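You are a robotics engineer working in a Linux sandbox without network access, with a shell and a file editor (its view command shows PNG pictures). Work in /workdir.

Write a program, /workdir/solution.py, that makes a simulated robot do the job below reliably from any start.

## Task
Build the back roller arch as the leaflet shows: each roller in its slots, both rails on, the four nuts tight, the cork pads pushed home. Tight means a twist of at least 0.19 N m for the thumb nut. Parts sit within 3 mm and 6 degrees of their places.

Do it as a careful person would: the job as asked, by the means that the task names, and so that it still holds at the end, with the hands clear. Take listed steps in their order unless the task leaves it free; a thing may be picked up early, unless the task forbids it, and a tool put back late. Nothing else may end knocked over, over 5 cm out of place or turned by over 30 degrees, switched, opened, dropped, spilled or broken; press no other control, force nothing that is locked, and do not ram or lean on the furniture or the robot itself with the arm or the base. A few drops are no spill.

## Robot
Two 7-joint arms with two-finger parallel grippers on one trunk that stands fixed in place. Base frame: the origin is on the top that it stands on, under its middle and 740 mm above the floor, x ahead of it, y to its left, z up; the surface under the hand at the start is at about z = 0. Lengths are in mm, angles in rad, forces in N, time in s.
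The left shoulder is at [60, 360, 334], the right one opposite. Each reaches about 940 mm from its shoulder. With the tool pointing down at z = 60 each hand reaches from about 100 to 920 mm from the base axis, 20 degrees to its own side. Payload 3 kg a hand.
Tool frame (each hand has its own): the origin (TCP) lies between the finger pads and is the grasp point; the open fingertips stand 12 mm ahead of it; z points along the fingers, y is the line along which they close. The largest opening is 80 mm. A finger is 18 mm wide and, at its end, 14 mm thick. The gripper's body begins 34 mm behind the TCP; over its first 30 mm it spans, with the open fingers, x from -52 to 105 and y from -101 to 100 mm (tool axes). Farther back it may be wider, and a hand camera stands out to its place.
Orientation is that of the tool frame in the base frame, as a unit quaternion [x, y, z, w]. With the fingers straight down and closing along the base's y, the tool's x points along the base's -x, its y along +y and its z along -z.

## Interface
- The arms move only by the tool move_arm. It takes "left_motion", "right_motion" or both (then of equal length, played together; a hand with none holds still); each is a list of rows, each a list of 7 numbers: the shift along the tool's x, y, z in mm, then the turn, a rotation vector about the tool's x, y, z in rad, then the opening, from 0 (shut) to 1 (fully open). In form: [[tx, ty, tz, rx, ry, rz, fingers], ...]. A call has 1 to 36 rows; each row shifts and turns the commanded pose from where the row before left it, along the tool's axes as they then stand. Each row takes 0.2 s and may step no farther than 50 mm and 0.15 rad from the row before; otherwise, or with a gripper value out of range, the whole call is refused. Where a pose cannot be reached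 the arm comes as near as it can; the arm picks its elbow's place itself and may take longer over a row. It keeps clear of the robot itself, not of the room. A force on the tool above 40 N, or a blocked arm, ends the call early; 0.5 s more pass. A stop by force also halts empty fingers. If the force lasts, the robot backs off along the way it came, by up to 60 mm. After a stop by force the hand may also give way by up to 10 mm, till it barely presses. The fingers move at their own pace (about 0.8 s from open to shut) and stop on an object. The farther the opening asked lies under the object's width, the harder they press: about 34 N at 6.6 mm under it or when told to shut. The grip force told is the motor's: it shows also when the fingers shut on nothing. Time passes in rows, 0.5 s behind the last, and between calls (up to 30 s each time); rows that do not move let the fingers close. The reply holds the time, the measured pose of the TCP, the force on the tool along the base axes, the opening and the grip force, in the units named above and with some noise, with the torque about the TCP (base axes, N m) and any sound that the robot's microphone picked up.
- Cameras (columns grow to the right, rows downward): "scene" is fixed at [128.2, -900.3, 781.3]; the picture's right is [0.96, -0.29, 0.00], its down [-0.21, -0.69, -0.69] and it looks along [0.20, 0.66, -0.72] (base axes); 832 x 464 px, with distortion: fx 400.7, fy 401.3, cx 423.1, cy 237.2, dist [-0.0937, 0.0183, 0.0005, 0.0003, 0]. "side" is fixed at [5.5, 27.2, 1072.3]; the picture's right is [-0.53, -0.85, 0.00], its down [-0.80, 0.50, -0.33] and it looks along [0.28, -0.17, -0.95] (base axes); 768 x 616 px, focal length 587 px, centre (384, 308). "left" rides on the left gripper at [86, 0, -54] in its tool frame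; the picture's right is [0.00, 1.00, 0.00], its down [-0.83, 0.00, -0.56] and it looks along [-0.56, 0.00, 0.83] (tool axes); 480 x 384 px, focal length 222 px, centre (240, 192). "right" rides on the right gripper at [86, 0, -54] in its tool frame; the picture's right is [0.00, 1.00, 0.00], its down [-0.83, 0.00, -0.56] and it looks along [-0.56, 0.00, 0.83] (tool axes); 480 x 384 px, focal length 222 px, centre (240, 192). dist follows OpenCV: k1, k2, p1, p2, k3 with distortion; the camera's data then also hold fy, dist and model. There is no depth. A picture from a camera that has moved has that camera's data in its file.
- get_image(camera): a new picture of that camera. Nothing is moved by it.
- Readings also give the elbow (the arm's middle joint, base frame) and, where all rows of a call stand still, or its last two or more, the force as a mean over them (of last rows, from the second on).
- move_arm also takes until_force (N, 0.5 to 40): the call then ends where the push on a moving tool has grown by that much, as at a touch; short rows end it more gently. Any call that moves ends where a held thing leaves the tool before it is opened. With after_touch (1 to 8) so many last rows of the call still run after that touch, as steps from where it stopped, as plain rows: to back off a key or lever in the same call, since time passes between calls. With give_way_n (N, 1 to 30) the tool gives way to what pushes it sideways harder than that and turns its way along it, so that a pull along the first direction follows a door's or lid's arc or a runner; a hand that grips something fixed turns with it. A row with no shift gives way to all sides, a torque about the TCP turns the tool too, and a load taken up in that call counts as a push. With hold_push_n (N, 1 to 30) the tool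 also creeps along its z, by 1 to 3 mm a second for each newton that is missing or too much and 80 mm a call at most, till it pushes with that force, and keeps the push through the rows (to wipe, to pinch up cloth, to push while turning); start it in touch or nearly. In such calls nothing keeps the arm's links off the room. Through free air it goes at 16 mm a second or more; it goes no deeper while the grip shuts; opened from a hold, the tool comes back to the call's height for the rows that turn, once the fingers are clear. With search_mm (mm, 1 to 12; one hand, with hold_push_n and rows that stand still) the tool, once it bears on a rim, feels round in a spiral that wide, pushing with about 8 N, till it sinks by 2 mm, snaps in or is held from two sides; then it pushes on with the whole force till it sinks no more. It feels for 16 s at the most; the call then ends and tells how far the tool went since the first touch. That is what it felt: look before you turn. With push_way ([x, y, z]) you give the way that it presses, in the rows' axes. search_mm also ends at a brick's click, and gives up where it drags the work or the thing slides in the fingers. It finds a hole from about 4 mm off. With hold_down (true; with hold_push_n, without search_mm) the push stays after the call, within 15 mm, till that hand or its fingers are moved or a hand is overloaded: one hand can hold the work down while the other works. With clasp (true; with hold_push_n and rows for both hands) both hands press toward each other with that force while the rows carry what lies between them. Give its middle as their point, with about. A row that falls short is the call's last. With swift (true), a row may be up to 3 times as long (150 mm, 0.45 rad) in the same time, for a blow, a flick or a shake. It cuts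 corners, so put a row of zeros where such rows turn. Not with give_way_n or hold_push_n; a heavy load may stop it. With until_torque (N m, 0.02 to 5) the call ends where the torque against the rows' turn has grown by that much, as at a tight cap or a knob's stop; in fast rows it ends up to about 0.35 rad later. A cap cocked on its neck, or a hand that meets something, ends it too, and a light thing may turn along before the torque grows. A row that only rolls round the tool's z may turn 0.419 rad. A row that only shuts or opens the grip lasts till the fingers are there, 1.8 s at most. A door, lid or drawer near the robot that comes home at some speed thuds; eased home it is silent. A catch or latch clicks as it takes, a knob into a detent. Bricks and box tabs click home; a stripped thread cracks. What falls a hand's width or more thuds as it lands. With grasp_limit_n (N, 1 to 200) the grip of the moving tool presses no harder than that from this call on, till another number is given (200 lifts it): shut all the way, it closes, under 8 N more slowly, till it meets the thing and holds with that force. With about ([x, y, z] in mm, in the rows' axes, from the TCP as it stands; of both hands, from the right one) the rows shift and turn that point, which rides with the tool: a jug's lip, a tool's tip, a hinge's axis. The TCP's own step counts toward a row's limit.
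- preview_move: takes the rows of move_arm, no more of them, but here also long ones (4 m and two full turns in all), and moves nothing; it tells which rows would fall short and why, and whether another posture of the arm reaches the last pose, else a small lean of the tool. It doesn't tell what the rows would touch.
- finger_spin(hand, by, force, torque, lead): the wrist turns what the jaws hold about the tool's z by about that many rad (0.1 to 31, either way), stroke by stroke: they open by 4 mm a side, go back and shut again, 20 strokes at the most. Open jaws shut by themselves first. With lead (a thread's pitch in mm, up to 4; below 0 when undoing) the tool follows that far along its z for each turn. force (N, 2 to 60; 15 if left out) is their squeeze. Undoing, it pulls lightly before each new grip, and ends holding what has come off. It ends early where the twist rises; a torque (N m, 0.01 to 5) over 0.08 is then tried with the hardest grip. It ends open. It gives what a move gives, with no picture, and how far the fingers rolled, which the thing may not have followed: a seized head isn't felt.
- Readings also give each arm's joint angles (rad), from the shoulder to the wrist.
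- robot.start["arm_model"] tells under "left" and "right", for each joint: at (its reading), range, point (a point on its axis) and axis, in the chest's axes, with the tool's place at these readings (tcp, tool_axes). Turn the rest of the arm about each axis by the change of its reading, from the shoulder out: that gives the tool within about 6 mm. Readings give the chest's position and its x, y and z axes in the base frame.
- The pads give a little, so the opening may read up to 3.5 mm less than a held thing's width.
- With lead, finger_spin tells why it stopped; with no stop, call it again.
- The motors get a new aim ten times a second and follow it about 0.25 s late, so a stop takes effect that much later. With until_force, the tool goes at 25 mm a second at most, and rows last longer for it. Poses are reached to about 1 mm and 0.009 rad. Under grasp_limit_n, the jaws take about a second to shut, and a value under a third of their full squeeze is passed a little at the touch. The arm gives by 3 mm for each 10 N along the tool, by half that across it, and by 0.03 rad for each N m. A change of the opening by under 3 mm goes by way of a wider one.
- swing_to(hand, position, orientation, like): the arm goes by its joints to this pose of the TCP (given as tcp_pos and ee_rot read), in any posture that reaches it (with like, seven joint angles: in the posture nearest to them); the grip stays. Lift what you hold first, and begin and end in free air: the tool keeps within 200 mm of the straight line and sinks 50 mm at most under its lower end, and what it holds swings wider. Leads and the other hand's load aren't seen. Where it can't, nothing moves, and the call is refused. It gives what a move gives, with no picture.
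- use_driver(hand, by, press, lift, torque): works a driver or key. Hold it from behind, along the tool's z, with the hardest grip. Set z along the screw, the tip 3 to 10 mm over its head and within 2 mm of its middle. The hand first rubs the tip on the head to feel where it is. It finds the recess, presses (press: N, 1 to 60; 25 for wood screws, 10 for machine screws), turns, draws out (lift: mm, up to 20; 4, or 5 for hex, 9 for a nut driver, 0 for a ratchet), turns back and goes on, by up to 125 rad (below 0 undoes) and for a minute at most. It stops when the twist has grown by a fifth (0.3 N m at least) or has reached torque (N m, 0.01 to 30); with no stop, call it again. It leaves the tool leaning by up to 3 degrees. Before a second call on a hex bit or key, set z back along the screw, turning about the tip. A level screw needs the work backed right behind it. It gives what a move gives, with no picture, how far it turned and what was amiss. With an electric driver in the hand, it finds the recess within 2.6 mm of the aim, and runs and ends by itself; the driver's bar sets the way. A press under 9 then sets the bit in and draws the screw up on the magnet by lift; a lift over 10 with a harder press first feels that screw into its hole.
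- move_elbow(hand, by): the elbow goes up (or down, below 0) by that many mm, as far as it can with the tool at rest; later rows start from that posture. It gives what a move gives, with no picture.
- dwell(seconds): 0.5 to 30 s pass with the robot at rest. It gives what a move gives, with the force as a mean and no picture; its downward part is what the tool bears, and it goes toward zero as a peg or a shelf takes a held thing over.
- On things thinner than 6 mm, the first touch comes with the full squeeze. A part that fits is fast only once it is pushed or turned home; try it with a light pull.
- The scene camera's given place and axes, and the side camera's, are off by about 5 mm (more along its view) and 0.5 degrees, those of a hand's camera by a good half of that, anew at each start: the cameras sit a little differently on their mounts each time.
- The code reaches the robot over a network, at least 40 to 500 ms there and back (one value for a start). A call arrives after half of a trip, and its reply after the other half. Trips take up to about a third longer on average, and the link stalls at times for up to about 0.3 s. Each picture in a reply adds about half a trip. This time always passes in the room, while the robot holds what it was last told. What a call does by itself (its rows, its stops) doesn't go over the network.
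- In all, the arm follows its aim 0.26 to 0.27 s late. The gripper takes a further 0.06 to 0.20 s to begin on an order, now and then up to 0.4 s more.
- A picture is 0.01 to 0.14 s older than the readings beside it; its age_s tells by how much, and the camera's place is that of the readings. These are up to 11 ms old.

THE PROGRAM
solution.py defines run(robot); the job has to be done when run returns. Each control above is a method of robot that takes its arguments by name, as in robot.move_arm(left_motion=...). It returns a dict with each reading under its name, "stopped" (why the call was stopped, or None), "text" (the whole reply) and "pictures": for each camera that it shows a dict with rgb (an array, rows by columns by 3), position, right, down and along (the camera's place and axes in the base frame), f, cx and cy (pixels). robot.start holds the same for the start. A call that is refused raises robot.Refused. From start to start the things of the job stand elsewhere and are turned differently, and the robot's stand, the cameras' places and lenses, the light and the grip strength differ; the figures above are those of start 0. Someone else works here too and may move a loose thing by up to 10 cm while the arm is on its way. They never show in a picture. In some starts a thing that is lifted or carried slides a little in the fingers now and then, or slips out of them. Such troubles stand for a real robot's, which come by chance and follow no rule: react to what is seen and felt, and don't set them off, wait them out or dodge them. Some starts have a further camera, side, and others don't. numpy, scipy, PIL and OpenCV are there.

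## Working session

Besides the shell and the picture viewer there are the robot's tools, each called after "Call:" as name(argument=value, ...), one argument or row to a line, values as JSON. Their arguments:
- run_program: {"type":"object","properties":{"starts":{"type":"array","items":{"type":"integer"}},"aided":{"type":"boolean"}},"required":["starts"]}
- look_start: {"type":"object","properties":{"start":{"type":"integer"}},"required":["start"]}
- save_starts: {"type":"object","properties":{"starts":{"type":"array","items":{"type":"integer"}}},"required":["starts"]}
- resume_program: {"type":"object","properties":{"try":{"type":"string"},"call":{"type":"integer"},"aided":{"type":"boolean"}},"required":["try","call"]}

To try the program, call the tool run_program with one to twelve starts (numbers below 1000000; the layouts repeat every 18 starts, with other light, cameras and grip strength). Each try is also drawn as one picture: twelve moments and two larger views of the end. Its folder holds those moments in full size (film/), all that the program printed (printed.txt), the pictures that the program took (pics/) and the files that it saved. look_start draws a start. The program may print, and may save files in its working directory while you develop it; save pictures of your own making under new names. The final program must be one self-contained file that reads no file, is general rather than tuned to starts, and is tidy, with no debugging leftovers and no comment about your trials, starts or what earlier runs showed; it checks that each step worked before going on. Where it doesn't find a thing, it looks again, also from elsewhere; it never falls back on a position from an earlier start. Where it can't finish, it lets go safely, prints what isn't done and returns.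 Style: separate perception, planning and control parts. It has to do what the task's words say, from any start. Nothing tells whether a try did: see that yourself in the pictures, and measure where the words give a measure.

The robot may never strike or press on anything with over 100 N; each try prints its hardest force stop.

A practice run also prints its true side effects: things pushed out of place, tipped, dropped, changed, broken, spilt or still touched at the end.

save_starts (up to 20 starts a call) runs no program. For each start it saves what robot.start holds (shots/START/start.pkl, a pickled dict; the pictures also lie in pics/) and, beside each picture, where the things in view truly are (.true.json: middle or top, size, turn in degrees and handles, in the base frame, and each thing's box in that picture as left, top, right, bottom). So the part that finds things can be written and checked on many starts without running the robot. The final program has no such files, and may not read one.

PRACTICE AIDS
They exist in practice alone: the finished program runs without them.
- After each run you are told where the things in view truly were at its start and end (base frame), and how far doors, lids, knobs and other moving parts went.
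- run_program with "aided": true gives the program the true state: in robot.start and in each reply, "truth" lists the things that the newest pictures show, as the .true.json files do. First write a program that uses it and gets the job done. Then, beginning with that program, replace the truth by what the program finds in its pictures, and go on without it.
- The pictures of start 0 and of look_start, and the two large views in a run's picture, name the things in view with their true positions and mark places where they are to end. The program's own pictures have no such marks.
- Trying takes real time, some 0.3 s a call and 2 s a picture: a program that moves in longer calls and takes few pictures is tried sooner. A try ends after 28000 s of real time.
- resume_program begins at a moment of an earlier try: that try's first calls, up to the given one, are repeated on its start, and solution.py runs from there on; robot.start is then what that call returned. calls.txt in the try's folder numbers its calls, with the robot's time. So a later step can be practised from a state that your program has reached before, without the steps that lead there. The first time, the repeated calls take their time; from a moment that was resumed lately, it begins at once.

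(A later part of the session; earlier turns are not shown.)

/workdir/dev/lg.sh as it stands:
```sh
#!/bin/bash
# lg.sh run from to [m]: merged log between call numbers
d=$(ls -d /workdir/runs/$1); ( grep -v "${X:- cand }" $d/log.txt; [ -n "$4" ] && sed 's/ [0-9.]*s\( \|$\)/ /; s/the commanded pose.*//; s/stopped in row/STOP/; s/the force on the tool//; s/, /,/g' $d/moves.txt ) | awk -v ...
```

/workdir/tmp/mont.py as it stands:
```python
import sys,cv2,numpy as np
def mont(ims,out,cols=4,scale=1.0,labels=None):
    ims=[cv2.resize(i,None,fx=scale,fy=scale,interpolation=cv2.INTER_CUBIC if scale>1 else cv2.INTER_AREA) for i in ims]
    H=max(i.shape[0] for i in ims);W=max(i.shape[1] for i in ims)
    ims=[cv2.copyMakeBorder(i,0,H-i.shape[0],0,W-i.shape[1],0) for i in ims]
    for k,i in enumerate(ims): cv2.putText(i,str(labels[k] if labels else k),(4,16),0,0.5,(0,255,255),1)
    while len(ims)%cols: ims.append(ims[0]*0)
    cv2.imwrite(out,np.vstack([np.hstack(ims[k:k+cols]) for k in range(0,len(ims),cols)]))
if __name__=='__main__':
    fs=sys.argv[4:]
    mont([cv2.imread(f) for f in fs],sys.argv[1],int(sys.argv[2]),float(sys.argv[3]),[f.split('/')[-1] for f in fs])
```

View /workdir/runs/021_start54/film.png

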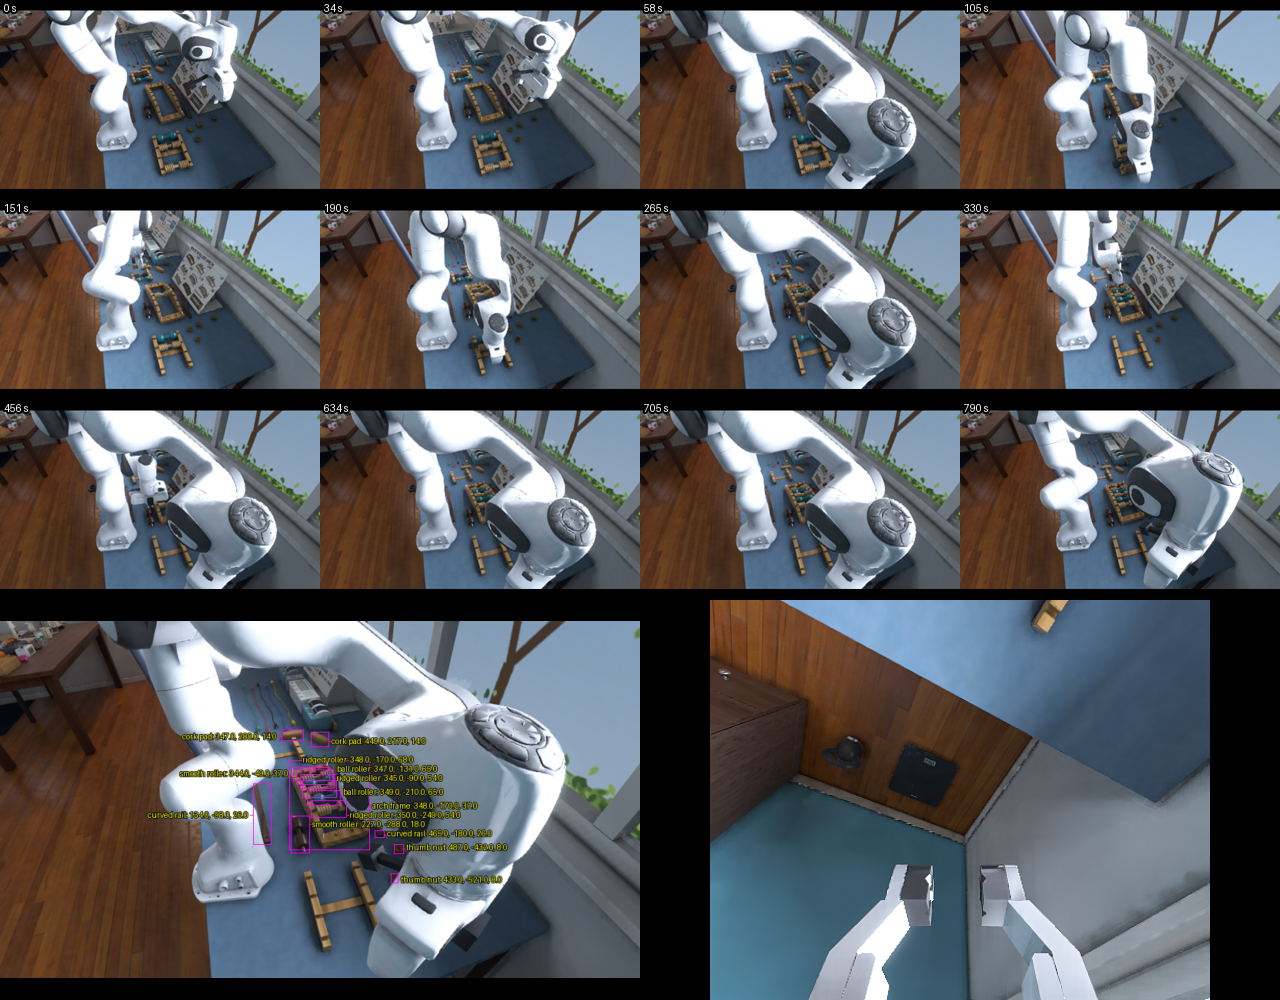

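```bash
cd /workdir && X="fit \|found " W=190 dev/lg.sh 021_start54 196 264 m; cat dev/lib.py | head -70
```

```text
#196 move_ r 1 <346.1 -33.3 98.1|-178.3 -1.1 16.6> F [-0.3,0.4,-1.0] M [0.03,0.03,-0.03] gap 19.8 
#197 seat error [1.52 1.12]
#197 PLAN shove smooth<228.7 -224.3 16.8|84.0> left <232.9 -125.7 23.2|174.0 30.0 -0.0> [ -4.2 -39.78 0. ] 14.94
#198 move_ l 1 <287.8 784.9 300.8|61.3 6.3 -10.0> F [-0.2,-0.6,0.2] M [-0.01,-0.03,0.03] gap 0.0 
#199 swing r 0 <438.6 -231.1 240.2|120.4 10.3 12.0> F [-0.3,0.9,0.2] M [0.04,0.0,0.0] gap 19.8 
#200 swing r 0 <287.5 -785.5 301.0|-61.4 6.2 10.2> F [0.2,0.0,0.3] M [0.01,0.03,0.02] gap 19.8 
#201 swing l 0 <570.0 400.8 471.8|-11.7 -16.1 28.8> F [0.5,-1.1,0.2] M [-0.02,-0.04,-0.02] gap 0.0 
#202 swing l 0 <232.0 -124.7 122.6|173.9 30.2 0.1> F [-0.4,0.0,-0.1] M [0.0,0.0,-0.02] gap 0.0 
#203 swing l 0 <233.0 -125.8 73.1|174.1 29.9 -0.1> F [0.6,-0.2,0.6] M [-0.01,0.02,-0.01] gap 0.0 
#204 move_ l 1 <233.0 -125.8 73.1|174.1 29.9 -0.1> F [1.2,-0.1,-0.3] M [0.02,-0.02,0.01] gap 0.0 
#206 move_ l 1 <229.9 -126.1 73.2|175.1 29.9 -0.1> F [0.3,-0.7,0.3] M [-0.01,0.03,0.03] gap 0.0 
#207 move_ l 11 <229.6 -126.0 23.4|175.1 30.0 -0.1> F [0.0,0.5,-0.6] M [-0.01,-0.01,0.0] gap 0.0 
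#208 move_ l 10 <225.2 -173.2 22.7|175.1 29.9 -0.1> F [0.2,-0.1,-0.9] M [-0.01,0.03,0.01] gap 0.0 
#209 move_ l 1 <226.0 -170.4 23.9|175.1 29.9 -0.1> F [-0.6,0.6,-0.2] M [0.01,0.0,0.0] gap 0.0 
#210 move_ l 4 <226.0 -169.2 73.3|175.1 29.9 -0.1> F [0.2,-0.1,-0.6] M [0.03,-0.01,0.01] gap 0.0 
#210 lost smooth<224.1 -263.9 16.8|85.1>
#211 swing r 0 <269.6 -794.4 300.8|-64.5 6.0 -9.7> F [-0.3,-0.1,0.2] M [0.0,0.07,-0.02] gap 19.8 
#212 swing l 0 <225.7 -168.9 123.4|175.0 29.6 -0.1> F [0.1,0.7,-0.4] M [-0.03,-0.02,0.01] gap 0.0 
#213 swing l 0 <237.9 -264.0 184.3|-180.0 1.9 0.1> F [0.1,-0.3,0.6] M [-0.01,0.03,0.01] gap 0.0 
#214 move_ l 1 <238.2 -263.9 184.3|-179.9 1.9 0.1> F [-0.2,0.3,0.6] M [0.0,0.02,0.0] gap 0.0 
#216 swing l 0 <272.8 -291.9 175.6|-30.2 24.1 -0.2> F [1.0,0.4,-0.3] M [0.0,0.0,0.04] gap 0.0 
#217 move_ l 1 <272.9 -292.0 175.9|-30.3 24.0 -0.3> F [0.1,-0.1,-0.5] M [0.03,0.02,-0.02] gap 0.0 
#218 cand smooth<227.4 -261.0 14.1|87.0> score 0.58 sup 0.40 s 0.37
#218 cand smooth<224.3 -194.6 21.2|-80.5> score 0.34 sup 0.10 s 0.82
#218 cand smooth<-59.5 -544.5 24.8|54.9> score 0.33 sup 0.09 col None spr 11.10
#218 cand smooth<-32.8 -488.4 24.1|-89.7> score 0.30 sup 0.10 s 18.20
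#218 cand smooth<218.6 -317.7 19.2|73.3> score 0.30 sup 0.09 s 0.91
#218 PLAN shove smooth<227.4 -261.0 14.1|87.0> left <226.3 -163.2 23.2|177.0 30.0 0.0> [ -2.06 -39.95 0. ] 24.71
#219 swing l 0 <226.3 -163.0 122.9|177.2 29.9 0.2> F [0.3,0.6,0.2] M [0.02,-0.02,0.02] gap 0.0 
#220 swing l 0 <226.1 -163.2 73.4|177.3 29.9 0.1> F [-0.5,0.0,0.3] M [0.0,-0.03,0.0] gap 0.0 
#221 move_ l 1 <226.3 -163.1 73.5|177.3 29.9 0.2> F [-0.4,0.6,0.2] M [0.0,-0.03,-0.03] gap 0.0 
#223 move_ l 1 <223.7 -163.9 73.5|178.3 29.8 0.1> F [-0.7,0.3,-0.3] M [0.01,0.01,0.02] gap 0.0 
#224 move_ l 10 <222.6 -163.5 23.8|178.3 29.9 0.1> F [0.6,0.0,0.1] M [-0.01,-0.02,0.01] gap 0.0 
#225 move_ l 10 <222.7 -200.4 23.4|178.3 29.9 0.1> F [-0.2,0.0,-0.1] M [-0.03,0.03,0.01] gap 0.0 left hand out of reach,approached as far as the arm can: row 9 (row 9: the arm would meet the
#226 move_ l 1 <222.8 -197.4 23.6|178.3 29.9 0.1> F [0.7,-0.4,-0.1] M [0.0,0.01,-0.04] gap 0.0 
#227 move_ l 4 <222.5 -196.4 72.6|178.3 29.8 0.1> F [0.4,0.7,0.6] M [-0.01,0.02,0.0] gap 0.0 
#227 lost smooth<225.9 -290.1 14.1|88.4>
#227 SETBACK a smooth could not be pushed
#228 swing l 0 <222.8 -196.6 183.2|178.3 29.4 0.1> F [-0.1,-1.1,-0.4] M [-0.04,0.01,-0.01] gap 0.0 
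#229 swing l 0 <379.9 344.7 260.1|-52.0 14.3 17.9> F [-0.1,-0.5,0.7] M [0.01,0.01,0.02] gap 0.0 
#230 swing l 0 <287.7 784.7 301.0|61.4 6.2 -10.0> F [-0.1,-0.5,0.0] M [0.0,-0.01,0.02] gap 0.0 
#231 swing r 0 <281.6 -290.8 175.9|-0.1 23.8 0.1> F [0.2,-0.7,-0.4] M [-0.04,0.0,-0.03] gap 19.8 
#232 move_ r 1 <281.7 -290.8 175.9|-0.1 23.8 0.1> F [0.9,0.1,0.2] M [0.01,-0.03,0.04] gap 19.8 
#234 swing r 0 <295.9 -290.5 170.7|-179.9 -16.0 0.1> F [-0.5,0.0,-0.3] M [-0.02,-0.05,0.01] gap 19.8 
#235 move_ r 1 <295.9 -290.5 170.7|180.0 -16.0 0.1> F [-0.2,0.6,0.0] M [0.0,-0.01,0.01] gap 19.8 
#236 cand smooth<227.8 -288.0 17.5|85.6> score 0.49 sup 0.41 s 0.30
#236 cand smooth<-25.0 -511.4 18.9|86.0> score 0.33 sup 0.26 s 8.99
#236 cand smooth<-23.8 -535.9 25.9|-82.2> score 0.32 sup 0.20 s 8.29
#236 cand smooth<228.9 -224.1 20.1|-84.9> score 0.29 sup 0.14 s 0.49
#236 cand smooth<201.4 -259.4 11.4|16.5> score 0.28 sup 0.13 s 0.46
#236 PLAN smooth<227.8 -288.0 17.5|85.6> left <227.8 -288.0 23.5|85.6> -> [120. 0.] <351.6 -290.6 44.6|-178.3 -0.0 -8.0> 7.52
#237 move_ l 1 <287.9 784.6 301.0|61.4 6.2 -10.0> F [0.6,0.5,-0.3] M [-0.01,0.03,0.0] gap 27.7 
#238 swing r 0 <287.9 -785.5 300.8|-61.5 6.1 9.8> F [-0.7,0.4,-0.2] M [-0.01,-0.02,0.02] gap 19.8 
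#239 swing l 0 <379.5 332.9 260.0|-111.0 17.5 -9.4> F [0.2,0.3,-0.7] M [0.0,-0.01,0.04] gap 27.7 
#240 swing l 0 <228.7 -288.8 133.4|85.5 0.1 -0.1> F [0.6,0.1,-0.1] M [0.02,0.04,0.01] gap 27.7 
#242 move_ l 2 <227.9 -288.6 117.9|85.5 0.1 -0.1> F [-0.9,1.0,-0.7] M [-0.01,-0.03,0.01] gap 27.7 left hand out of reach,approached as far as the arm can: row 1 (row 1: the arm would meet th
#244 move_ l 2 <227.9 -288.6 117.9|85.5 0.1 -0.1> F [-1.1,-0.2,0.4] M [0.01,-0.02,0.0] gap 27.7 left hand out of reach,approached as far as the arm can: row 1 (row 1: the arm would meet the 
#246 move_ l 2 <227.9 -288.6 117.8|85.5 0.1 -0.1> F [0.2,-0.1,-0.2] M [0.0,0.0,0.01] gap 27.7 left hand out of reach,approached as far as the arm can: row 1 (row 1: the arm would meet the ro
#246 PLAN smooth<227.8 -288.0 17.5|85.6> left <227.8 -288.0 23.5|-94.4> -> [120. 0.] <351.6 -290.6 44.6|-178.3 -0.0 -8.0> 10.58
#247 swing l 0 <359.8 -362.4 331.5|-158.0 7.5 28.0> F [0.1,0.6,0.7] M [0.0,0.0,-0.01] gap 27.7 
#249 move_ l 14 <243.0 -298.6 101.5|-100.6 -1.7 1.7> F [0.8,0.0,0.1] M [0.0,0.01,0.0] gap 27.7 left hand out of reach,approached as far as the arm can: row 13 (row 13: the arm would meet the
#250 swing l 0 <243.7 -299.0 151.7|-100.6 -1.6 1.5> F [-0.3,0.1,0.4] M [-0.03,-0.01,0.01] gap 27.7 
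#252 move_ l 2 <235.6 -292.9 115.1|-97.1 -0.9 0.7> F [-0.8,-0.1,-0.7] M [0.0,0.02,0.02] gap 27.7 left hand out of reach,approached as far as the arm can: row 2 (row 2: the arm would meet the
#254 move_ l 1 <235.7 -292.9 115.2|-97.1 -0.9 0.7> F [-0.4,-0.1,-0.2] M [0.0,0.01,-0.01] gap 27.7 left hand out of reach,approached as far as the arm can: row 1 (row 1: the arm would meet th
#254 PLAN shove smooth<227.8 -288.0 17.5|85.6> left <229.3 -189.1 23.2|175.6 30.0 -0.0> [ -1.55 -19.94 -0. ] 15.05
#255 move_ l 1 <235.7 -292.9 115.2|-97.1 -0.9 0.7> F [0.8,-2.0,-0.5] M [-0.03,0.03,0.01] gap 0.2 
#255 no route right <269.8 -794.2 301.0|-64.6 6.1 -10.0>
#256 swing l 0 <388.1 231.8 411.7|-34.0 34.4 10.2> F [-0.1,-0.1,0.1] M [0.01,-0.04,0.01] gap 0.2 
#257 swing l 0 <278.6 790.8 348.2|62.8 0.6 -0.2> F [-0.4,-0.4,0.7] M [0.02,0.01,0.02] gap 0.2 
#258 swing r 0 <270.3 -794.4 300.8|-64.4 6.0 -9.7> F [0.1,-0.5,-0.2] M [0.03,0.03,-0.01] gap 19.8 
#259 swing l 0 <522.4 504.4 444.5|-43.4 6.6 37.4> F [0.8,0.3,0.7] M [0.03,-0.03,0.0] gap 0.2 
#260 swing l 0 <228.7 -188.8 293.1|175.6 30.2 -0.1> F [0.1,-0.7,0.2] M [-0.02,-0.01,-0.02] gap 0.2 
#261 swing l 0 <228.8 -189.4 72.7|175.5 30.2 0.1> F [0.1,-0.1,0.5] M [0.0,-0.07,0.0] gap 0.2 
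#262 move_ l 1 <229.2 -189.1 73.4|175.5 30.2 0.1> F [0.6,0.3,0.4] M [-0.02,-0.01,0.01] gap 0.2 
#263 lost smooth<227.8 -288.0 17.5|85.6>
#263 SETBACK something has been moved
#264 swing l 0 <229.5 -188.8 123.5|175.5 30.2 0.1> F [-0.7,0.6,0.4] M [0.02,-0.01,-0.01] gap 0.2 
import os
os.environ['OMP_NUM_THREADS']='1';os.environ['OPENBLAS_NUM_THREADS']='1'
import glob,sys,pickle,time,json
sys.path.insert(0,'/workdir/tmp')
from mont import mont
for _f in sorted(glob.glob('/workdir/src/*.py')): exec(compile(open(_f).read(),_f,'exec'))
np.set_printoptions(precision=2,suppress=True,linewidth=170)
VERBOSE=[False]
def _fmt(a):
    if isinstance(a, np.ndarray) and a.shape == (4, 4):
        return '<%.1f %.1f %.1f|%.1f %.1f %.1f>' % (*a[:3, 3], *Rotation.from_matrix(a[:3, :3] @ (DOWN[:3, :3] if a[2, 2] < -0.2 else np.eye(3))).as_euler('ZYX', degrees=True))
    if isinstance(a, Body): return a.kind.name + _fmt(a.pose)
    if isinstance(a, (float, np.floating)): return '%.2f' % a
    if isinstance(a, (list, tuple)): return '[' + ' '.join(map(_fmt, a)) + ']'
    return str(a)
def note(*a):
    if VERBOSE[0]: print(*map(_fmt,a))
exec(open('/workdir/dev/trace.py').read().split('_TK =')[1].split('def note_plan')[0].join(['_TK =','']))
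def pr(*a): print(*map(_fmt,a),flush=True)
def trace(run):
    out=[];f=open(glob.glob(f'/workdir/runs/{run}/trace.pkl')[0],'rb')
    while True:
        try: out.append(pickle.load(f))
        except Exception: return out
OTHER=dict(left='right',right='left')
TRUEKIND={'arch frame':FRAME,'smooth roller':SMOOTH,'ridged roller':RIDGED,'ball roller':BALL,'curved rail':RAIL,'cork pad':PAD,'thumb nut':NUT}
def truebody(t):
    k=TRUEKIND[t['name']];T=turn(z=t['yaw']+(90 if k in ROLLERS or k is PAD else 0));T[:3,3]=t['centre']-k.middle
    return Body(k,T)
def truths(T):
    d={}
    for n,k,r in T:
        if isinstance(r,dict):
            for t in r.get('truth',[]):
                if t['name'] in TRUEKIND: d[t['name'],tuple(np.round(np.array(t['centre'])/1))]=truebody(t)
    return list(d.values())
def shots(T):
    out=[];last=T[0][2]
    for i,(n,k,r) in enumerate(T):
        if n=='get_image' and k['camera'] in SIDES:
            p=dict(r['pictures'][k['camera']]);p['rgb']=cv2.imdecode(p['rgb'],1);out.append((k['camera'],p,last,i))
        elif isinstance(r,dict) and 'left_tcp_pos' in r: last=r
    return out
SURVEYS=sorted([d.split('/')[-1] for d in glob.glob('/workdir/runs/009*')+glob.glob('/workdir/runs/01[01]_*')],key=lambda s:int(s.split('start')[1])%18)
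def mkviews(T,cams=None):
    st=T[0][2];arms={s:Arm(st['arm_model'][s],st['chest position']) for s in SIDES};cams=cams or {s:Camera() for s in SIDES};V=[]
    for s,p,last,i in shots(T):
        o=OTHER[s];A=arms[s]
        balls=np.vstack([POLE,A.base,arms[o].base,arms[o].balls(last[o+'_joint angles']),A.balls(last[s+'_joint angles'])[A.part_of_ball<5]])
        v=View(cams[s],p,last[s+'_tcp_pos'],last[s+'_finger_gap'],balls);v.call=i;v.side=s;v.truth=T[i][2].get('truth');V.append(v)
    return V,cams,arms
def overlay(v,bodies,sc=2):
    im=cv2.resize(v.image[...,::-1].astype(np.uint8),None,fx=sc,fy=sc,interpolation=cv2.INTER_CUBIC)
    for b in bodies:
        some=outline(b,v,[o for o in bodies if o is not b])
        if len(some)<1: continue
        m=match_edges(b,v,some,1.5)
        for q,d,w in zip(v.project(m.points),m.offsets,m.weights):
            cv2.circle(im,tuple((((q+.5)*sc-.5)*16).round().astype(int)),8,(0,255,0) if w>0.2 and abs(d)<0.6 else (0,0,255),-1,16,4)
    return im
cv2.setNumThreads(1)
KIND={k.name:k for k in (FRAME,*ROLLERS,RAIL,NUT,PAD,*RACKS,LEAFLET)}
def loadscene(i):
    B,room,arms=pickle.load(open(f'/workdir/tmp/scene{i}.pkl','rb'));S=Scene();S.bodies=[Body(KIND[n],p) for n,p in B];S.frame=S.bodies[0];S.room=room
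    return S,arms
def topview(S,sc=0.33,extra=()):
    r=S.room;im=np.zeros(r.heights.shape+(3,),np.uint8);im[r.bare]=(90,60,40)
    col=cv2.applyColorMap(np.uint8(np.clip(r.heights,0,255)),cv2.COLORMAP_JET);im[r.heights>0]=col[r.heights>0]
    im=cv2.resize(im,None,fx=6*sc,fy=6*sc,interpolation=cv2.INTER_NEAREST)
    for P,c in [(b.cloud,(255,255,255)) for b in S.bodies]+[(e,(0,255,0)) for e in extra]:
```

```bash
cd /workdir && cat src/40_perception.py
```

```text
# ======================================================================================
# Perception: pictures
# ======================================================================================

# Each material is a streak in the plane of log(red / green) and log(blue / green), counted from the table's colour.
COLOURS = {'table': ((-0.04, 0.03), (0.07, -0.05)), 'paper': ((0.18, -0.12), (0.26, -0.22)),
           'walnut': ((0.32, -0.16), (0.58, -0.39)), 'wood': ((0.33, -0.35), (0.55, -0.75)),
           'brass': ((0.18, -0.33), (0.42, -1.2)), 'teal': ((-0.18, -0.08), (-1.0, -0.08))}


def chroma(image):
    logs = np.log(cv2.GaussianBlur(image, (0, 0), 0.7) + 10)
    return np.dstack([logs[..., 0] - logs[..., 1], logs[..., 2] - logs[..., 1]])


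class Camera:
    """What is known of one hand camera: how it sits on the hand and which tint it gives the table."""

    def __init__(self):
        self.mount, self.tints = CAMERA_MOUNT, []

    def learn_tint(self, image):
        tints = chroma(image)[::4, ::4].reshape(-1, 2)
        bluish = tints[(tints[:, 1] - tints[:, 0] > 0.12) & (tints[:, 0] > -0.45)]
        if len(bluish) > len(tints) / 10:
            self.tints.append(np.median(bluish, axis=0))

    @property
    def tint(self):
        return np.median(self.tints or [(-0.2, 0.13)], axis=0).astype(np.float32)


class View:
    """One picture of a hand camera, with the pose it was taken from and the robot's own parts in it."""

    def __init__(self, camera, picture, position, gap, robot_balls):
        axes = np.column_stack([picture['right'], picture['down'], picture['along']])
        self.tool = pose(position, Rotation.from_matrix(axes @ CAMERA_MOUNT[:3, :3].T).as_matrix())
        self.camera, self.image, self.robot_balls = camera, picture['rgb'].astype(np.float32), robot_balls
        self.focal, self.centre = picture['f'], np.array([picture['cx'], picture['cy']]) - 0.5
        self.hand = Body(hand_shape(round(gap), with_camera=False), self.tool)
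        camera.learn_tint(self.image)

    @property
    def pose(self):
        return self.tool @ self.camera.mount

    @property
    def eye(self):
        return self.pose[:3, 3]

    def project(self, points):
        local = apply(inverse(self.pose), points)
        return local[:, :2] / np.maximum(local[:, 2:], 0.1) * self.focal + self.centre

    def from_plane(self, origin, cell):
        """The homography from the cells (column along y, row along x) of a level grid to pixels."""
        lens = np.array([[self.focal, 0, self.centre[0]], [0, self.focal, self.centre[1]], [0, 0, 1]])
        return lens @ inverse(self.pose)[:3] @ np.column_stack([(0, cell, 0, 0), (cell, 0, 0, 0), (*origin, 1)])

    @cached_property
    def colours(self):
        """For each material, how likely each pixel shows it."""
        tints, weights = chroma(self.image) - self.camera.tint, {}
        for name, ends in COLOURS.items():
            start, end = np.float32(ends)
            along = np.clip((tints - start) @ (end - start) / dot(end - start, end - start), 0, 1)
            off = tints - start - along[..., None] * (end - start)
            weights[name] = 1 / (1 + (off[..., 0] ** 2 + off[..., 1] ** 2) / 0.04 ** 2) ** 3
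        total = sum(weights.values()) + 3e-4
        shares = {name: weight / total for name, weight in weights.items()}
        glare = np.clip((self.image[..., 0] - 205) / 30, 0, 1) * (1 - shares['table'] - shares['wood'])
        return {**shares, 'brass': np.maximum(shares['brass'], glare), 'wood': shares['wood'] + 0.8 * shares['brass']}

    def paint(self, cover, pieces):
        """Paints convex pieces into a map that tells for each pixel up to which height things are hidden."""
        cover, to_camera = cover.copy(), inverse(self.pose)
        fresh = np.full_like(cover, -FAR)
        for piece in sorted(pieces, key=lambda corners: corners[:, 2].max()):
            local = apply(to_camera, piece)
            ahead, behind = local[local[:, 2] > 5], local[local[:, 2] <= 5][:, None]
            cut = behind + (ahead - behind) * ((5 - behind[..., 2:]) / (ahead - behind)[..., 2:])
            local = np.vstack([ahead, cut.reshape(-1, 3)])
            if len(local):
                outline = np.round(local[:, :2] / local[:, 2:] * self.focal + self.centre).astype(np.int32)
                cv2.fillConvexPoly(fresh, cv2.convexHull(outline), float(piece[:, 2].max()))
        return np.maximum(cover, cv2.dilate(fresh, np.ones((3, 3))))

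    @cached_property
    def robot_cover(self):
        return self.paint(np.full(self.image.shape[:2], -FAR, np.float32),
                          [ball[:3] + ball[3] * GLOBE for ball in self.robot_balls])

    def cover(self, bodies):
        return self.paint(self.robot_cover, [apply(body.pose, piece) for body in [self.hand, *bodies]
                                             for piece in body.kind.pieces])

    def sees(self, points, bodies):
        """Which points are in the picture and hidden neither by the robot nor by the bodies."""
        pixels = np.round(self.project(points)).astype(int)
        seen = np.all((pixels > 2) & (pixels < np.array(self.image.shape[1::-1]) - 3), axis=1)
        seen[seen] = points[seen, 2] > self.robot_cover[pixels[seen, 1], pixels[seen, 0]]
        seen[seen] = ~self.hand.hides(points[seen], self.eye, grown=0.8)
        for body in bodies:
            seen[seen] = ~body.hides(points[seen], self.eye)
        return seen

    def edge_offsets(self, pixels, normals, reach):
        """How far along each normal the likeliest edge lies, in pixels, and how strong it is."""
        step = 0.25 if reach < 5 else 0.5
        offsets = np.arange(-reach - 2, reach + 2.01, step)
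        profiles = 0
        for aside in (-0.8, 0, 0.8):
            at = (pixels + aside * normals[:, ::-1] * (1, -1))[:, None] + offsets[:, None] * normals[:, None]
            profiles += cv2.remap(self.image, np.float32(at), None, cv2.INTER_LINEAR, borderMode=cv2.BORDER_REPLICATE)
        slopes = length(ndimage.gaussian_filter1d(profiles / 3, 0.6 / step, axis=1, order=1)) / step
        before, here, after, offsets = slopes[:, :-2], slopes[:, 1:-1], slopes[:, 2:], offsets[1:-1]
        peaks = (here >= before) & (here > after) & (np.abs(offsets) <= reach)
        best = np.arange(len(pixels)), np.argmax(peaks * np.sqrt(here) * np.exp(-(offsets / reach) ** 2), axis=1)
        fine = 0.5 * (before - after)[best] / np.minimum((before + after - 2 * here)[best], -1e-6)
        return offsets[best[1]] + step * np.clip(fine, -1, 1), (peaks * here)[best]


# ======================================================================================
# Perception: measuring a thing by its edges
# ======================================================================================

# How far a thing may be from its guess: mm along x, y, z, then degrees about them.
ON_TABLE = (30, 30, 0.02, 0.01, 0.01, 20)
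LEVEL = (30, 30, 5, 0.05, 0.05, 20)
ANYHOW = (10, 10, 10, 8, 8, 8)
ON_SEAT = (1.5, 1.5, 6, 3, 3, 1.5)
IN_HAND = (6, 0.4, 4, 0.5, 8, 0.4)
RAIL_IN_HAND = (6, 0.5, 4, 1, 8, 0.3)
Match = namedtuple('Match', 'points gradients offsets weights')
Fit = namedtuple('Fit', 'body support colour spread')


def outline(body, view, others):
    """Indices of the body's edge points that show as edges in the view."""
    points, _, normals_a, normals_b = body.kind.edges
    rays = apply(inverse(body.pose), view.eye) - points
    front_a, front_b = dot(rays, normals_a) > 0, dot(rays, normals_b) > 0
    some = np.flatnonzero((front_a != front_b) | (front_a & front_b & (dot(normals_a, normals_b) < 0.6)))
    return some[view.sees(apply(body.pose, points[some]), [body, *others])]


def match_edges(body, view, some, reach):
    """For some edge points of a body: how many pixels off they are, and how that changes as they move."""
    camera = view.pose
    points = apply(body.pose, body.kind.edges.points[some])
    local = apply(inverse(camera), points)
    tangents = body.kind.edges.tangents[some] @ (camera[:3, :3].T @ body.pose[:3, :3]).T
    flat = local[:, :2] / local[:, 2:]
    along = (tangents[:, :2] - flat * tangents[:, 2:]) * view.focal / local[:, 2:]
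    normals = unit(along[:, ::-1] * (1, -1))
    offsets, strengths = view.edge_offsets(view.project(points), normals, reach)
    gradients = np.c_[normals, -dot(normals, flat)] * view.focal / local[:, 2:] @ camera[:3, :3].T
    scale = np.minimum(1, 1.5 / length(gradients))
    return Match(points, gradients * scale[:, None], offsets * scale, np.clip((strengths - 3) / 9, 0, 1))


def twist_rows(match, about):
    """How the offsets answer to a small shift and turn along the axes of a pose."""
    moments = np.cross(match.points - about[:3, 3], match.gradients) * np.pi / 180
    return np.hstack([match.gradients @ about[:3, :3], moments @ about[:3, :3]])


def twisted(twist):
    return shift(*twist[:3]) @ turn(*twist[3:])


def robust_step(rows, offsets, weights, reach, so_far, leeway):
    """The change of the unknowns that best explains the offsets, outliers aside."""
    step, stiffness = np.zeros(len(so_far)), 1 / np.square(leeway)
    for tolerance in np.linspace(reach / 1.5, max(0.3, reach / 5), 5):
        trusted = rows.T * (weights / (1 + ((offsets - rows @ step) / tolerance) ** 2) ** 2)
        step = np.linalg.solve(trusted @ rows + np.diag(stiffness), trusted @ offsets - stiffness * so_far)
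    return step


def colour_share(body, colour, views, others):
    """How much of the body's visible surface has a colour; None if hardly any of it is in view."""
    points, normals = body.kind.skin
    some = thinned(points, body.kind.radius / 8)
    points, normals = apply(body.pose, points[some]), normals[some] @ body.pose[:3, :3].T
    shares = []
    for view in views:
        facing = points[(angle(normals, view.eye - points) < 60) & (normals[:, 2] > 0.3)]
        columns, rows = np.round(view.project(facing[view.sees(facing, [body, *others])])).astype(int).T
        shares.extend(view.colours[colour][rows, columns])
    return np.mean(shares) if len(shares) >= 5 else None


def fit(kind, guess, views, others, leeway=ON_TABLE, about=None, reach=5.0):
    """Moves a thing from a guess until its edges lie on those in the pictures.

    The leeway counts in the axes of the pose given as about, or else in the base's, about the thing's middle.
    The support is the share of its edges that were found, for the direction of movement where that is least;
    the spread is how far its farthest point could be off, in mm.
    """
    body, so_far = Body(kind, guess), np.zeros(6)
    about = pose(body.middle) if about is None else about
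    for count, span in enumerate(np.geomspace(reach, 1.5, 4).tolist() + [1.5]):
        if count in (0, 2):
            shown = [(view, some) for view in views for some in [outline(body, view, others)] if len(some) > 4]
        if not shown:
            return Fit(Body(kind, guess), 0.0, None, np.inf)
        match = Match(*map(np.concatenate, zip(*[match_edges(body, view, some, span) for view, some in shown])))
        rows = twist_rows(match, about)
        step = robust_step(rows, match.offsets, match.weights, span, so_far, leeway)
        so_far += step
        body.pose = about @ twisted(so_far) @ inverse(about) @ guess
    found = np.minimum(1, 3 * match.weights) * np.exp(-((match.offsets - rows @ step) / 0.7) ** 2)
    per_mm = np.repeat([1, 180 / np.pi / kind.radius], 3)
    rows, free = rows * per_mm, np.array(leeway) > 1
    sure, expected = (rows.T * found) @ rows, rows.T @ rows
    support = (sure.diagonal()[free] + 0.3) / (expected.diagonal()[free] + 0.3)
    sure += np.diag(np.square(per_mm / leeway))
    if kind.spin_axis is not None:
        spin = np.r_[0, 0, 0, body.pose[:3, kind.spin_axis] @ about[:3, :3]]
        sure += 100 * np.outer(spin, spin)
    colour = colour_share(body, kind.colour, views, others)
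    return Fit(body, support.min(), colour, np.linalg.eigvalsh(sure)[0] ** -0.5)


def calibrate(frame, views, others):
    """Corrects the cameras' mounts, and the frame's pose, until all views agree on the frame."""
    cameras = list(dict.fromkeys(view.camera for view in views))
    leeway = np.r_[ON_TABLE, np.tile((3, 3, 6, 0.4, 0.4, 0.4), len(cameras))]
    so_far = np.zeros(len(leeway))
    for count, reach in enumerate((11, 9, 7, 5, 4, 3, 2, 1.5, 1.5)):
        if count in (0, 5):
            shown = [(view, some) for view in views for some in [outline(frame, view, others)] if len(some) > 4]
        matches, blocks = [match_edges(frame, view, some, reach) for view, some in shown], []
        for (view, _), match in zip(shown, matches):
            blocks.append([twist_rows(match, frame.pose)]
                          + [-twist_rows(match, view.pose) * (camera is view.camera) for camera in cameras])
        match = Match(*map(np.concatenate, zip(*matches)))
        step = robust_step(np.block(blocks), match.offsets, match.weights, reach, so_far, leeway)
        so_far += step
        frame.pose = frame.pose @ twisted(step[:6])
        for camera, twist in zip(cameras, step[6:].reshape(-1, 6)):
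            camera.mount = camera.mount @ twisted(twist)


# ======================================================================================
# Perception: searching the table
# ======================================================================================

WHOLE_TABLE = ((-60, -1050), (780, 690))
CELL, LAYER = 3.0, 6.0
SURE = 0.35


def area_around(point, reach):
    return np.clip([point[:2] - reach, point[:2] + reach], *WHOLE_TABLE)


class Sweep:
    """Level maps of an area at any height, each pieced together from what several views show there."""

    def __init__(self, views, area, others, cell=CELL):
        self.origin, self.cell = np.array(area[0], float), cell
        self.size = ((np.array(area[1]) - self.origin) / cell).astype(int)
        self.xs, self.ys = (np.float32(start + cell * np.arange(count)) for start, count in zip(self.origin, self.size))
        self.views = [(view, view.cover(others)) for view in views]

    def warps(self, colour, z):
        """For each view: the map of a colour, the map of the hidden heights, and each cell's depth in the view."""
        for view, cover in self.views:
            maps = cv2.warpPerspective(cv2.merge([view.colours[colour], cover]), view.from_plane((*self.origin, z), self.cell),
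                                       self.size[::-1], flags=cv2.INTER_LINEAR | cv2.WARP_INVERSE_MAP, borderValue=(0, 1e4))
            a, b, c, d = np.float32(inverse(view.pose)[2])
            yield maps[..., 0], maps[..., 1], (a * self.xs + c * z + d)[:, None] + b * self.ys

    def layer(self, colour, z):
        """How surely each cell shows the colour in all views that see it."""
        total, weights = 0, 0
        for shown, cover, depth in self.warps(colour, z):
            weight = ((cover < 0) & (depth > 30)) * (200 / np.maximum(depth, 200)) ** 3
            total, weights = total + weight * shown, weights + weight
        return np.float32((total + 0.004) / (weights + 0.01)) ** 2

    def guesses(self, kind, rest, count):
        """The poses at which the thing's top and its surroundings best match the maps, with their scores."""
        points, weights = template(kind, rest.pose)
        levels, border = np.round(points[:, 2] / LAYER), int(length(points[:, :2]).max() / self.cell) + 1
        layers = {level: np.pad(self.layer(kind.colour, level * LAYER), border) for level in set(levels)}
        best, best_yaw = np.full(self.size, -1, np.float32), np.zeros(self.size)
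        for yaw in np.arange(-rest.span / 2, rest.span / 2, min(10, np.degrees(6 / kind.radius))):
            cells = np.round(apply(turn(z=yaw), points)[:, :2] / self.cell).astype(int) + border
            score = np.zeros_like(best)
            for (i, j), level, weight in zip(cells, levels, weights):
                cv2.scaleAdd(layers[level][i:i + self.size[0], j:j + self.size[1]], weight, score, score)
            best_yaw[score > best], best = yaw, np.maximum(best, score)
        peaks = np.argwhere((best == ndimage.maximum_filter(best, 13)) & (best > 0.12))
        peaks = sorted(map(tuple, peaks), key=lambda peak: -best[peak])[:count]
        return [(best[i, j], shift(self.xs[i], self.ys[j]) @ turn(z=best_yaw[i, j]) @ rest.pose) for i, j in peaks]


def template(kind, rest):
    """Points on the top of a lying thing, with positive weights, and just beside it, with negative ones."""
    points = apply(rest, kind.cloud)
    origin = points[:, :2].min(0) - 4.5 * kind.spacing
    cells = ((points[:, :2] - origin) / kind.spacing).astype(int)
    heights = np.full(cells.max(0) + 5, -1.0)
    np.maximum.at(heights, tuple(cells.T), points[:, 2])
    filled = ndimage.binary_closing(heights >= 0)
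    nearest = ndimage.distance_transform_edt(heights < 0, return_distances=False, return_indices=True)
    away = ndimage.distance_transform_edt(~filled)
    groups = []
    for region in (ndimage.binary_erosion(filled), (away > 1.1) & (away < 2.3)):
        group = np.c_[origin + (np.argwhere(region) + 0.5) * kind.spacing, heights[tuple(nearest)][region]]
        groups.append(spread_out(group[group[:, 2] < 130], 50))
    return np.vstack(groups), np.repeat([1 / len(groups[0]), -1 / len(groups[1])], list(map(len, groups)))


def overlap(a, b):
    """Whether two bodies would take up the same room."""
    if length(a.middle - b.middle) > a.kind.radius + b.kind.radius:
        return False
    return np.mean(b.gaps(apply(a.pose, a.kind.skin.points[::5])) < -1) > 0.04


def nearest_views(views, point, count=5):
    """The nearest views that have the point well in the picture."""
    showing = [view for view in views if angle(view.pose[:3, 2], point - view.eye) < 55]
    return sorted(showing, key=lambda view: length(point - view.eye))[:count]


def quality(found):
    return found.support * (0.7 if found.colour is None else min(1.0, found.colour / 0.6))


def search(kind, views, others, count, area=WHOLE_TABLE, any_way_up=False):
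    """Up to count things of a kind that the views show in an area, apart from the bodies already known."""
    sweep, fits = Sweep(views, area, others), []
    for rest in kind.rests if any_way_up else kind.rests[:1]:
        for score, guess in sweep.guesses(kind, rest, count + 4):
            near, leeway = nearest_views(views, guess[:3, 3]), LEVEL if kind in ROLLERS else ON_TABLE
            found = max((fit(kind, shift(z=z) @ guess, near, others, leeway) for z in ((0, 6) if kind in ROLLERS else (0,))),
                        key=quality)
            note('   cand', found.body, 'score', score, 'sup', found.support, 'col', found.colour, 'spr', found.spread)  # dev
            fits.append((score + 2 * quality(found), found))
    accepted = []
    for merit, found in sorted(fits, key=lambda pair: -pair[0]):
        if (merit > 1.1 and found.colour and quality(found) > SURE
                and not any(overlap(found.body, other) for other in [*others, *accepted])):
            accepted.append(found.body)
            found.body.merit = quality(found), found  # dev
    return accepted[:count]


# ======================================================================================
# Perception: the whole scene
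# ======================================================================================

def broad(cells, width):
    """Those of the marked cells that lie in patches at least so many cells wide."""
    return ndimage.binary_opening(cells, np.ones((width, width)))


class Room:
    """The table top and whatever stands on it that has no model: a map of heights, carved by the views."""
    CELL, TALL = 6.0, 700.0

    def __init__(self, views, bodies):
        sweep = Sweep(views, WHOLE_TABLE, bodies, self.CELL)
        x, y = np.meshgrid(sweep.xs, sweep.ys, indexing='ij')
        self.grid, ground = np.dstack([x, y]), sweep.layer('table', 0)
        taken = np.zeros(ground.shape, bool)
        for body in bodies:
            taken[self.cells(body.cloud)] = True
        taken = ndimage.binary_dilation(taken, iterations=2)
        labels = ndimage.label(broad(ground > 0.5, 5))[0]
        table = labels == np.argmax(np.bincount(labels[labels > 0]))
        nearest, farthest = x.min(0, where=table, initial=1e4), x.max(0, where=table, initial=0)
        beyond = x > np.percentile(farthest[farthest > farthest.max() - 70], 20)
        self.on_table = ((x > np.percentile(nearest, 20) + 20) & ~beyond
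                         & (y > np.median(y.min(1, where=table, initial=0)) + 20))
        strange = ((ground < 0.08) | ((ground < 0.25) & (x > 500))) & self.on_table & ~taken
        bulky = broad(ndimage.binary_closing(broad(strange, 3), iterations=3) | strange, 5)
        self.heights = np.maximum(self.carve(sweep, bulky, table), 15 * broad(strange, 2))
        self.heights[beyond] = self.TALL
        self.bare = ndimage.binary_erosion(((ground > 0.4) | taken) & self.on_table, iterations=2)

    def cells(self, points):
        cells = np.round((points[..., :2] - self.grid[0, 0]) / self.CELL).astype(int)
        return tuple(np.moveaxis(np.clip(cells, 0, np.array(self.grid.shape[:2]) - 1), -1, 0))

    def carve(self, sweep, standing, table):
        """Each cell's column rises until a view sees the table or a known thing through it."""
        heights = np.zeros(standing.shape)
        for z in (20, 40, 60, 80, 100, 130, 170):
            heights[standing] = z
            for (view, _), (shown, cover, depth) in zip(sweep.views, sweep.warps('table', z)):
                below = view.eye[:2] + (self.grid - view.eye[:2]) * view.eye[2] / max(view.eye[2] - z, 1)
                through = (depth > 30) & (cover < min(z, 90)) & ((cover > 0) | (shown > 0.9) & table[self.cells(below)])
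                standing = standing & ~broad(through, 3)
        heights[standing] = np.clip(lid(self.grid[standing, 0]), 200, self.TALL)
        return ndimage.grey_closing(heights, 7) * (heights > 0)

    def explain(self, body):
        """Takes a body that was found later off the map."""
        taken = np.zeros(self.heights.shape, bool)
        taken[self.cells(body.cloud)] = True
        self.heights[ndimage.binary_dilation(taken, iterations=3) & (self.heights < 70)] = 0
        vars(self).pop('cloud', None)

    def is_on_table(self, points):
        return self.on_table[self.cells(points)].all()

    def is_bare(self, points):
        return self.bare[self.cells(points)].all()

    @cached_property
    def cloud(self):
        beside = ndimage.minimum_filter(self.heights, 3)
        low = (self.heights > 0) & (self.heights < self.TALL)
        points = [np.c_[self.grid[low], self.heights[low]]]
        for z in (*range(6, 130, 8), *range(130, int(self.TALL), 20)):
            wall = self.grid[(beside < z) & (z < self.heights)]
            points.append(np.c_[wall, np.full(len(wall), z)])
        return np.vstack(points)


def lid(x):
    """How high anything is taken to stand at most, so far ahead of the robot."""
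    return np.interp(x, (440, 660, 680), (100, 400, 900))


def unseen_room():
    """The lid as a cloud of points, to keep above until the table has been seen."""
    grid = np.mgrid[-100:900:20, -1100:900:20].reshape(2, -1).T
    return np.c_[grid, lid(grid[:, 0])]


class Scene:
    """What is known of the table and of the things on it."""
    COUNTS = {LEAFLET: 1, RAIL: 2, BALL: 2, SMOOTH: 2, RACKS[0]: 1, RACKS[1]: 1, PAD: 2, RIDGED: 3, NUT: 4}

    def __init__(self):
        self.cameras = {side: Camera() for side in SIDES}
        self.bodies, self.lost, self.frame, self.room = [], [], None, None

    def others(self, *bodies):
        return [body for body in self.bodies if body not in bodies]

    def loose(self, kind):
        return [body for body in self.bodies if body.kind is kind and body.seat is None]

    def free_seats(self, kind):
        return [seat for seat in STEPS[kind] if not any(body.seat is seat for body in self.bodies)]

    def next_kind(self):
        """The kind of part that the leaflet has next; None once all are built in."""
        return next((kind for kind in STEPS if self.free_seats(kind)), None)

    def missing(self, kind):
        return self.COUNTS[kind] - sum(body.kind is kind for body in self.bodies)

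    def clouds(self, *without):
        return [self.room.cloud if self.room else unseen_room()] + [body.cloud for body in self.others(*without)]

    def move_frame(self, place):
        self.frame.pose = place
        for body in self.bodies:
            if body.seat is not None:
                body.pose = place @ body.seat

    def spot_frame(self, views):
        """Finds the frame roughly, by its colour alone; True if it is there."""
        for score, guess in Sweep(views, WHOLE_TABLE, []).guesses(FRAME, FRAME.rests[0], 1):
            if score > 0.4:
                self.frame = Body(FRAME, guess)
                self.bodies = [self.frame]
                return True
        return False

    def add_missing(self, views, area=WHOLE_TABLE, any_way_up=False):
        """Searches twice, since the things found first explain what hides the others."""
        for kind in 2 * list(self.COUNTS):
            if self.missing(kind):
                for body in search(kind, views, self.bodies, self.missing(kind), area, any_way_up):
                    note('found', body, body.merit[0], versus(body, views))  # dev
                    self.add(body)

    def add(self, body):
        if not self.room:
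            self.bodies.append(body)
        elif self.room.is_on_table(body.middle):
            self.bodies.append(body)
            self.room.explain(body)

    def lose(self, body):
        """Notes that a body has to be searched for around its last place."""
        if body in self.bodies:
            note('lost', body)  # dev
            self.bodies.remove(body)
            self.lost.append(body)

    def notice_gaps(self, view, *without):
        """Loses the things in whose place the view shows the bare table."""
        for body in self.others(self.frame, *without):
            if body.seat is None and body.kind is not LEAFLET and length(body.middle - view.eye) < 400:
                if (colour_share(body, 'table', [view], self.others(body)) or 0) > 0.6:
                    self.lose(body)

    def remeasure(self, body, views, leeway=ON_TABLE, about=None, nudges=()):
        """Corrects a body's pose; False if the views don't show it there. Nudges are twists to further guesses."""
        found = fit(body.kind, body.pose, views, self.others(body), leeway, about, reach=7)
        if nudges and quality(found) < 0.6:
            guesses = [about @ twisted(nudge) @ inverse(about) @ body.pose for nudge in nudges]
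            nudged = max((fit(body.kind, guess, views, self.others(body), leeway, about, reach=7) for guess in guesses),
                         key=quality)
            note('  nudged', quality(found), quality(nudged))  # dev
            found = nudged if quality(nudged) > quality(found) + 0.08 else found
        note('  fit', found.body, 'moved', difference(body.pose, found.body.pose), 'sup', found.support, 'col', found.colour, 'spr', found.spread, versus(found.body, views))  # dev
        if quality(found) > SURE:
            body.pose = found.body.pose
            self.move_frame(self.frame.pose)
        return quality(found) > SURE

    def find_frame_again(self, views):
        """Finds the frame near its last place, with all that is built into it; True if it is there."""
        old, standing = self.frame.pose, [body for body in self.others(self.frame) if body.seat is None]
        for _, guess in Sweep(views, area_around(old[:3, 3], 380), []).guesses(FRAME, FRAME.rests[0], 3):
            guess = min((guess, guess @ turn(z=180)), key=lambda place: difference(old, place)[1])
            self.move_frame(fit(FRAME, guess, views, standing, reach=8).body.pose)
            if self.remeasure(self.frame, views):
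                return True
        self.move_frame(old)
        return False
```

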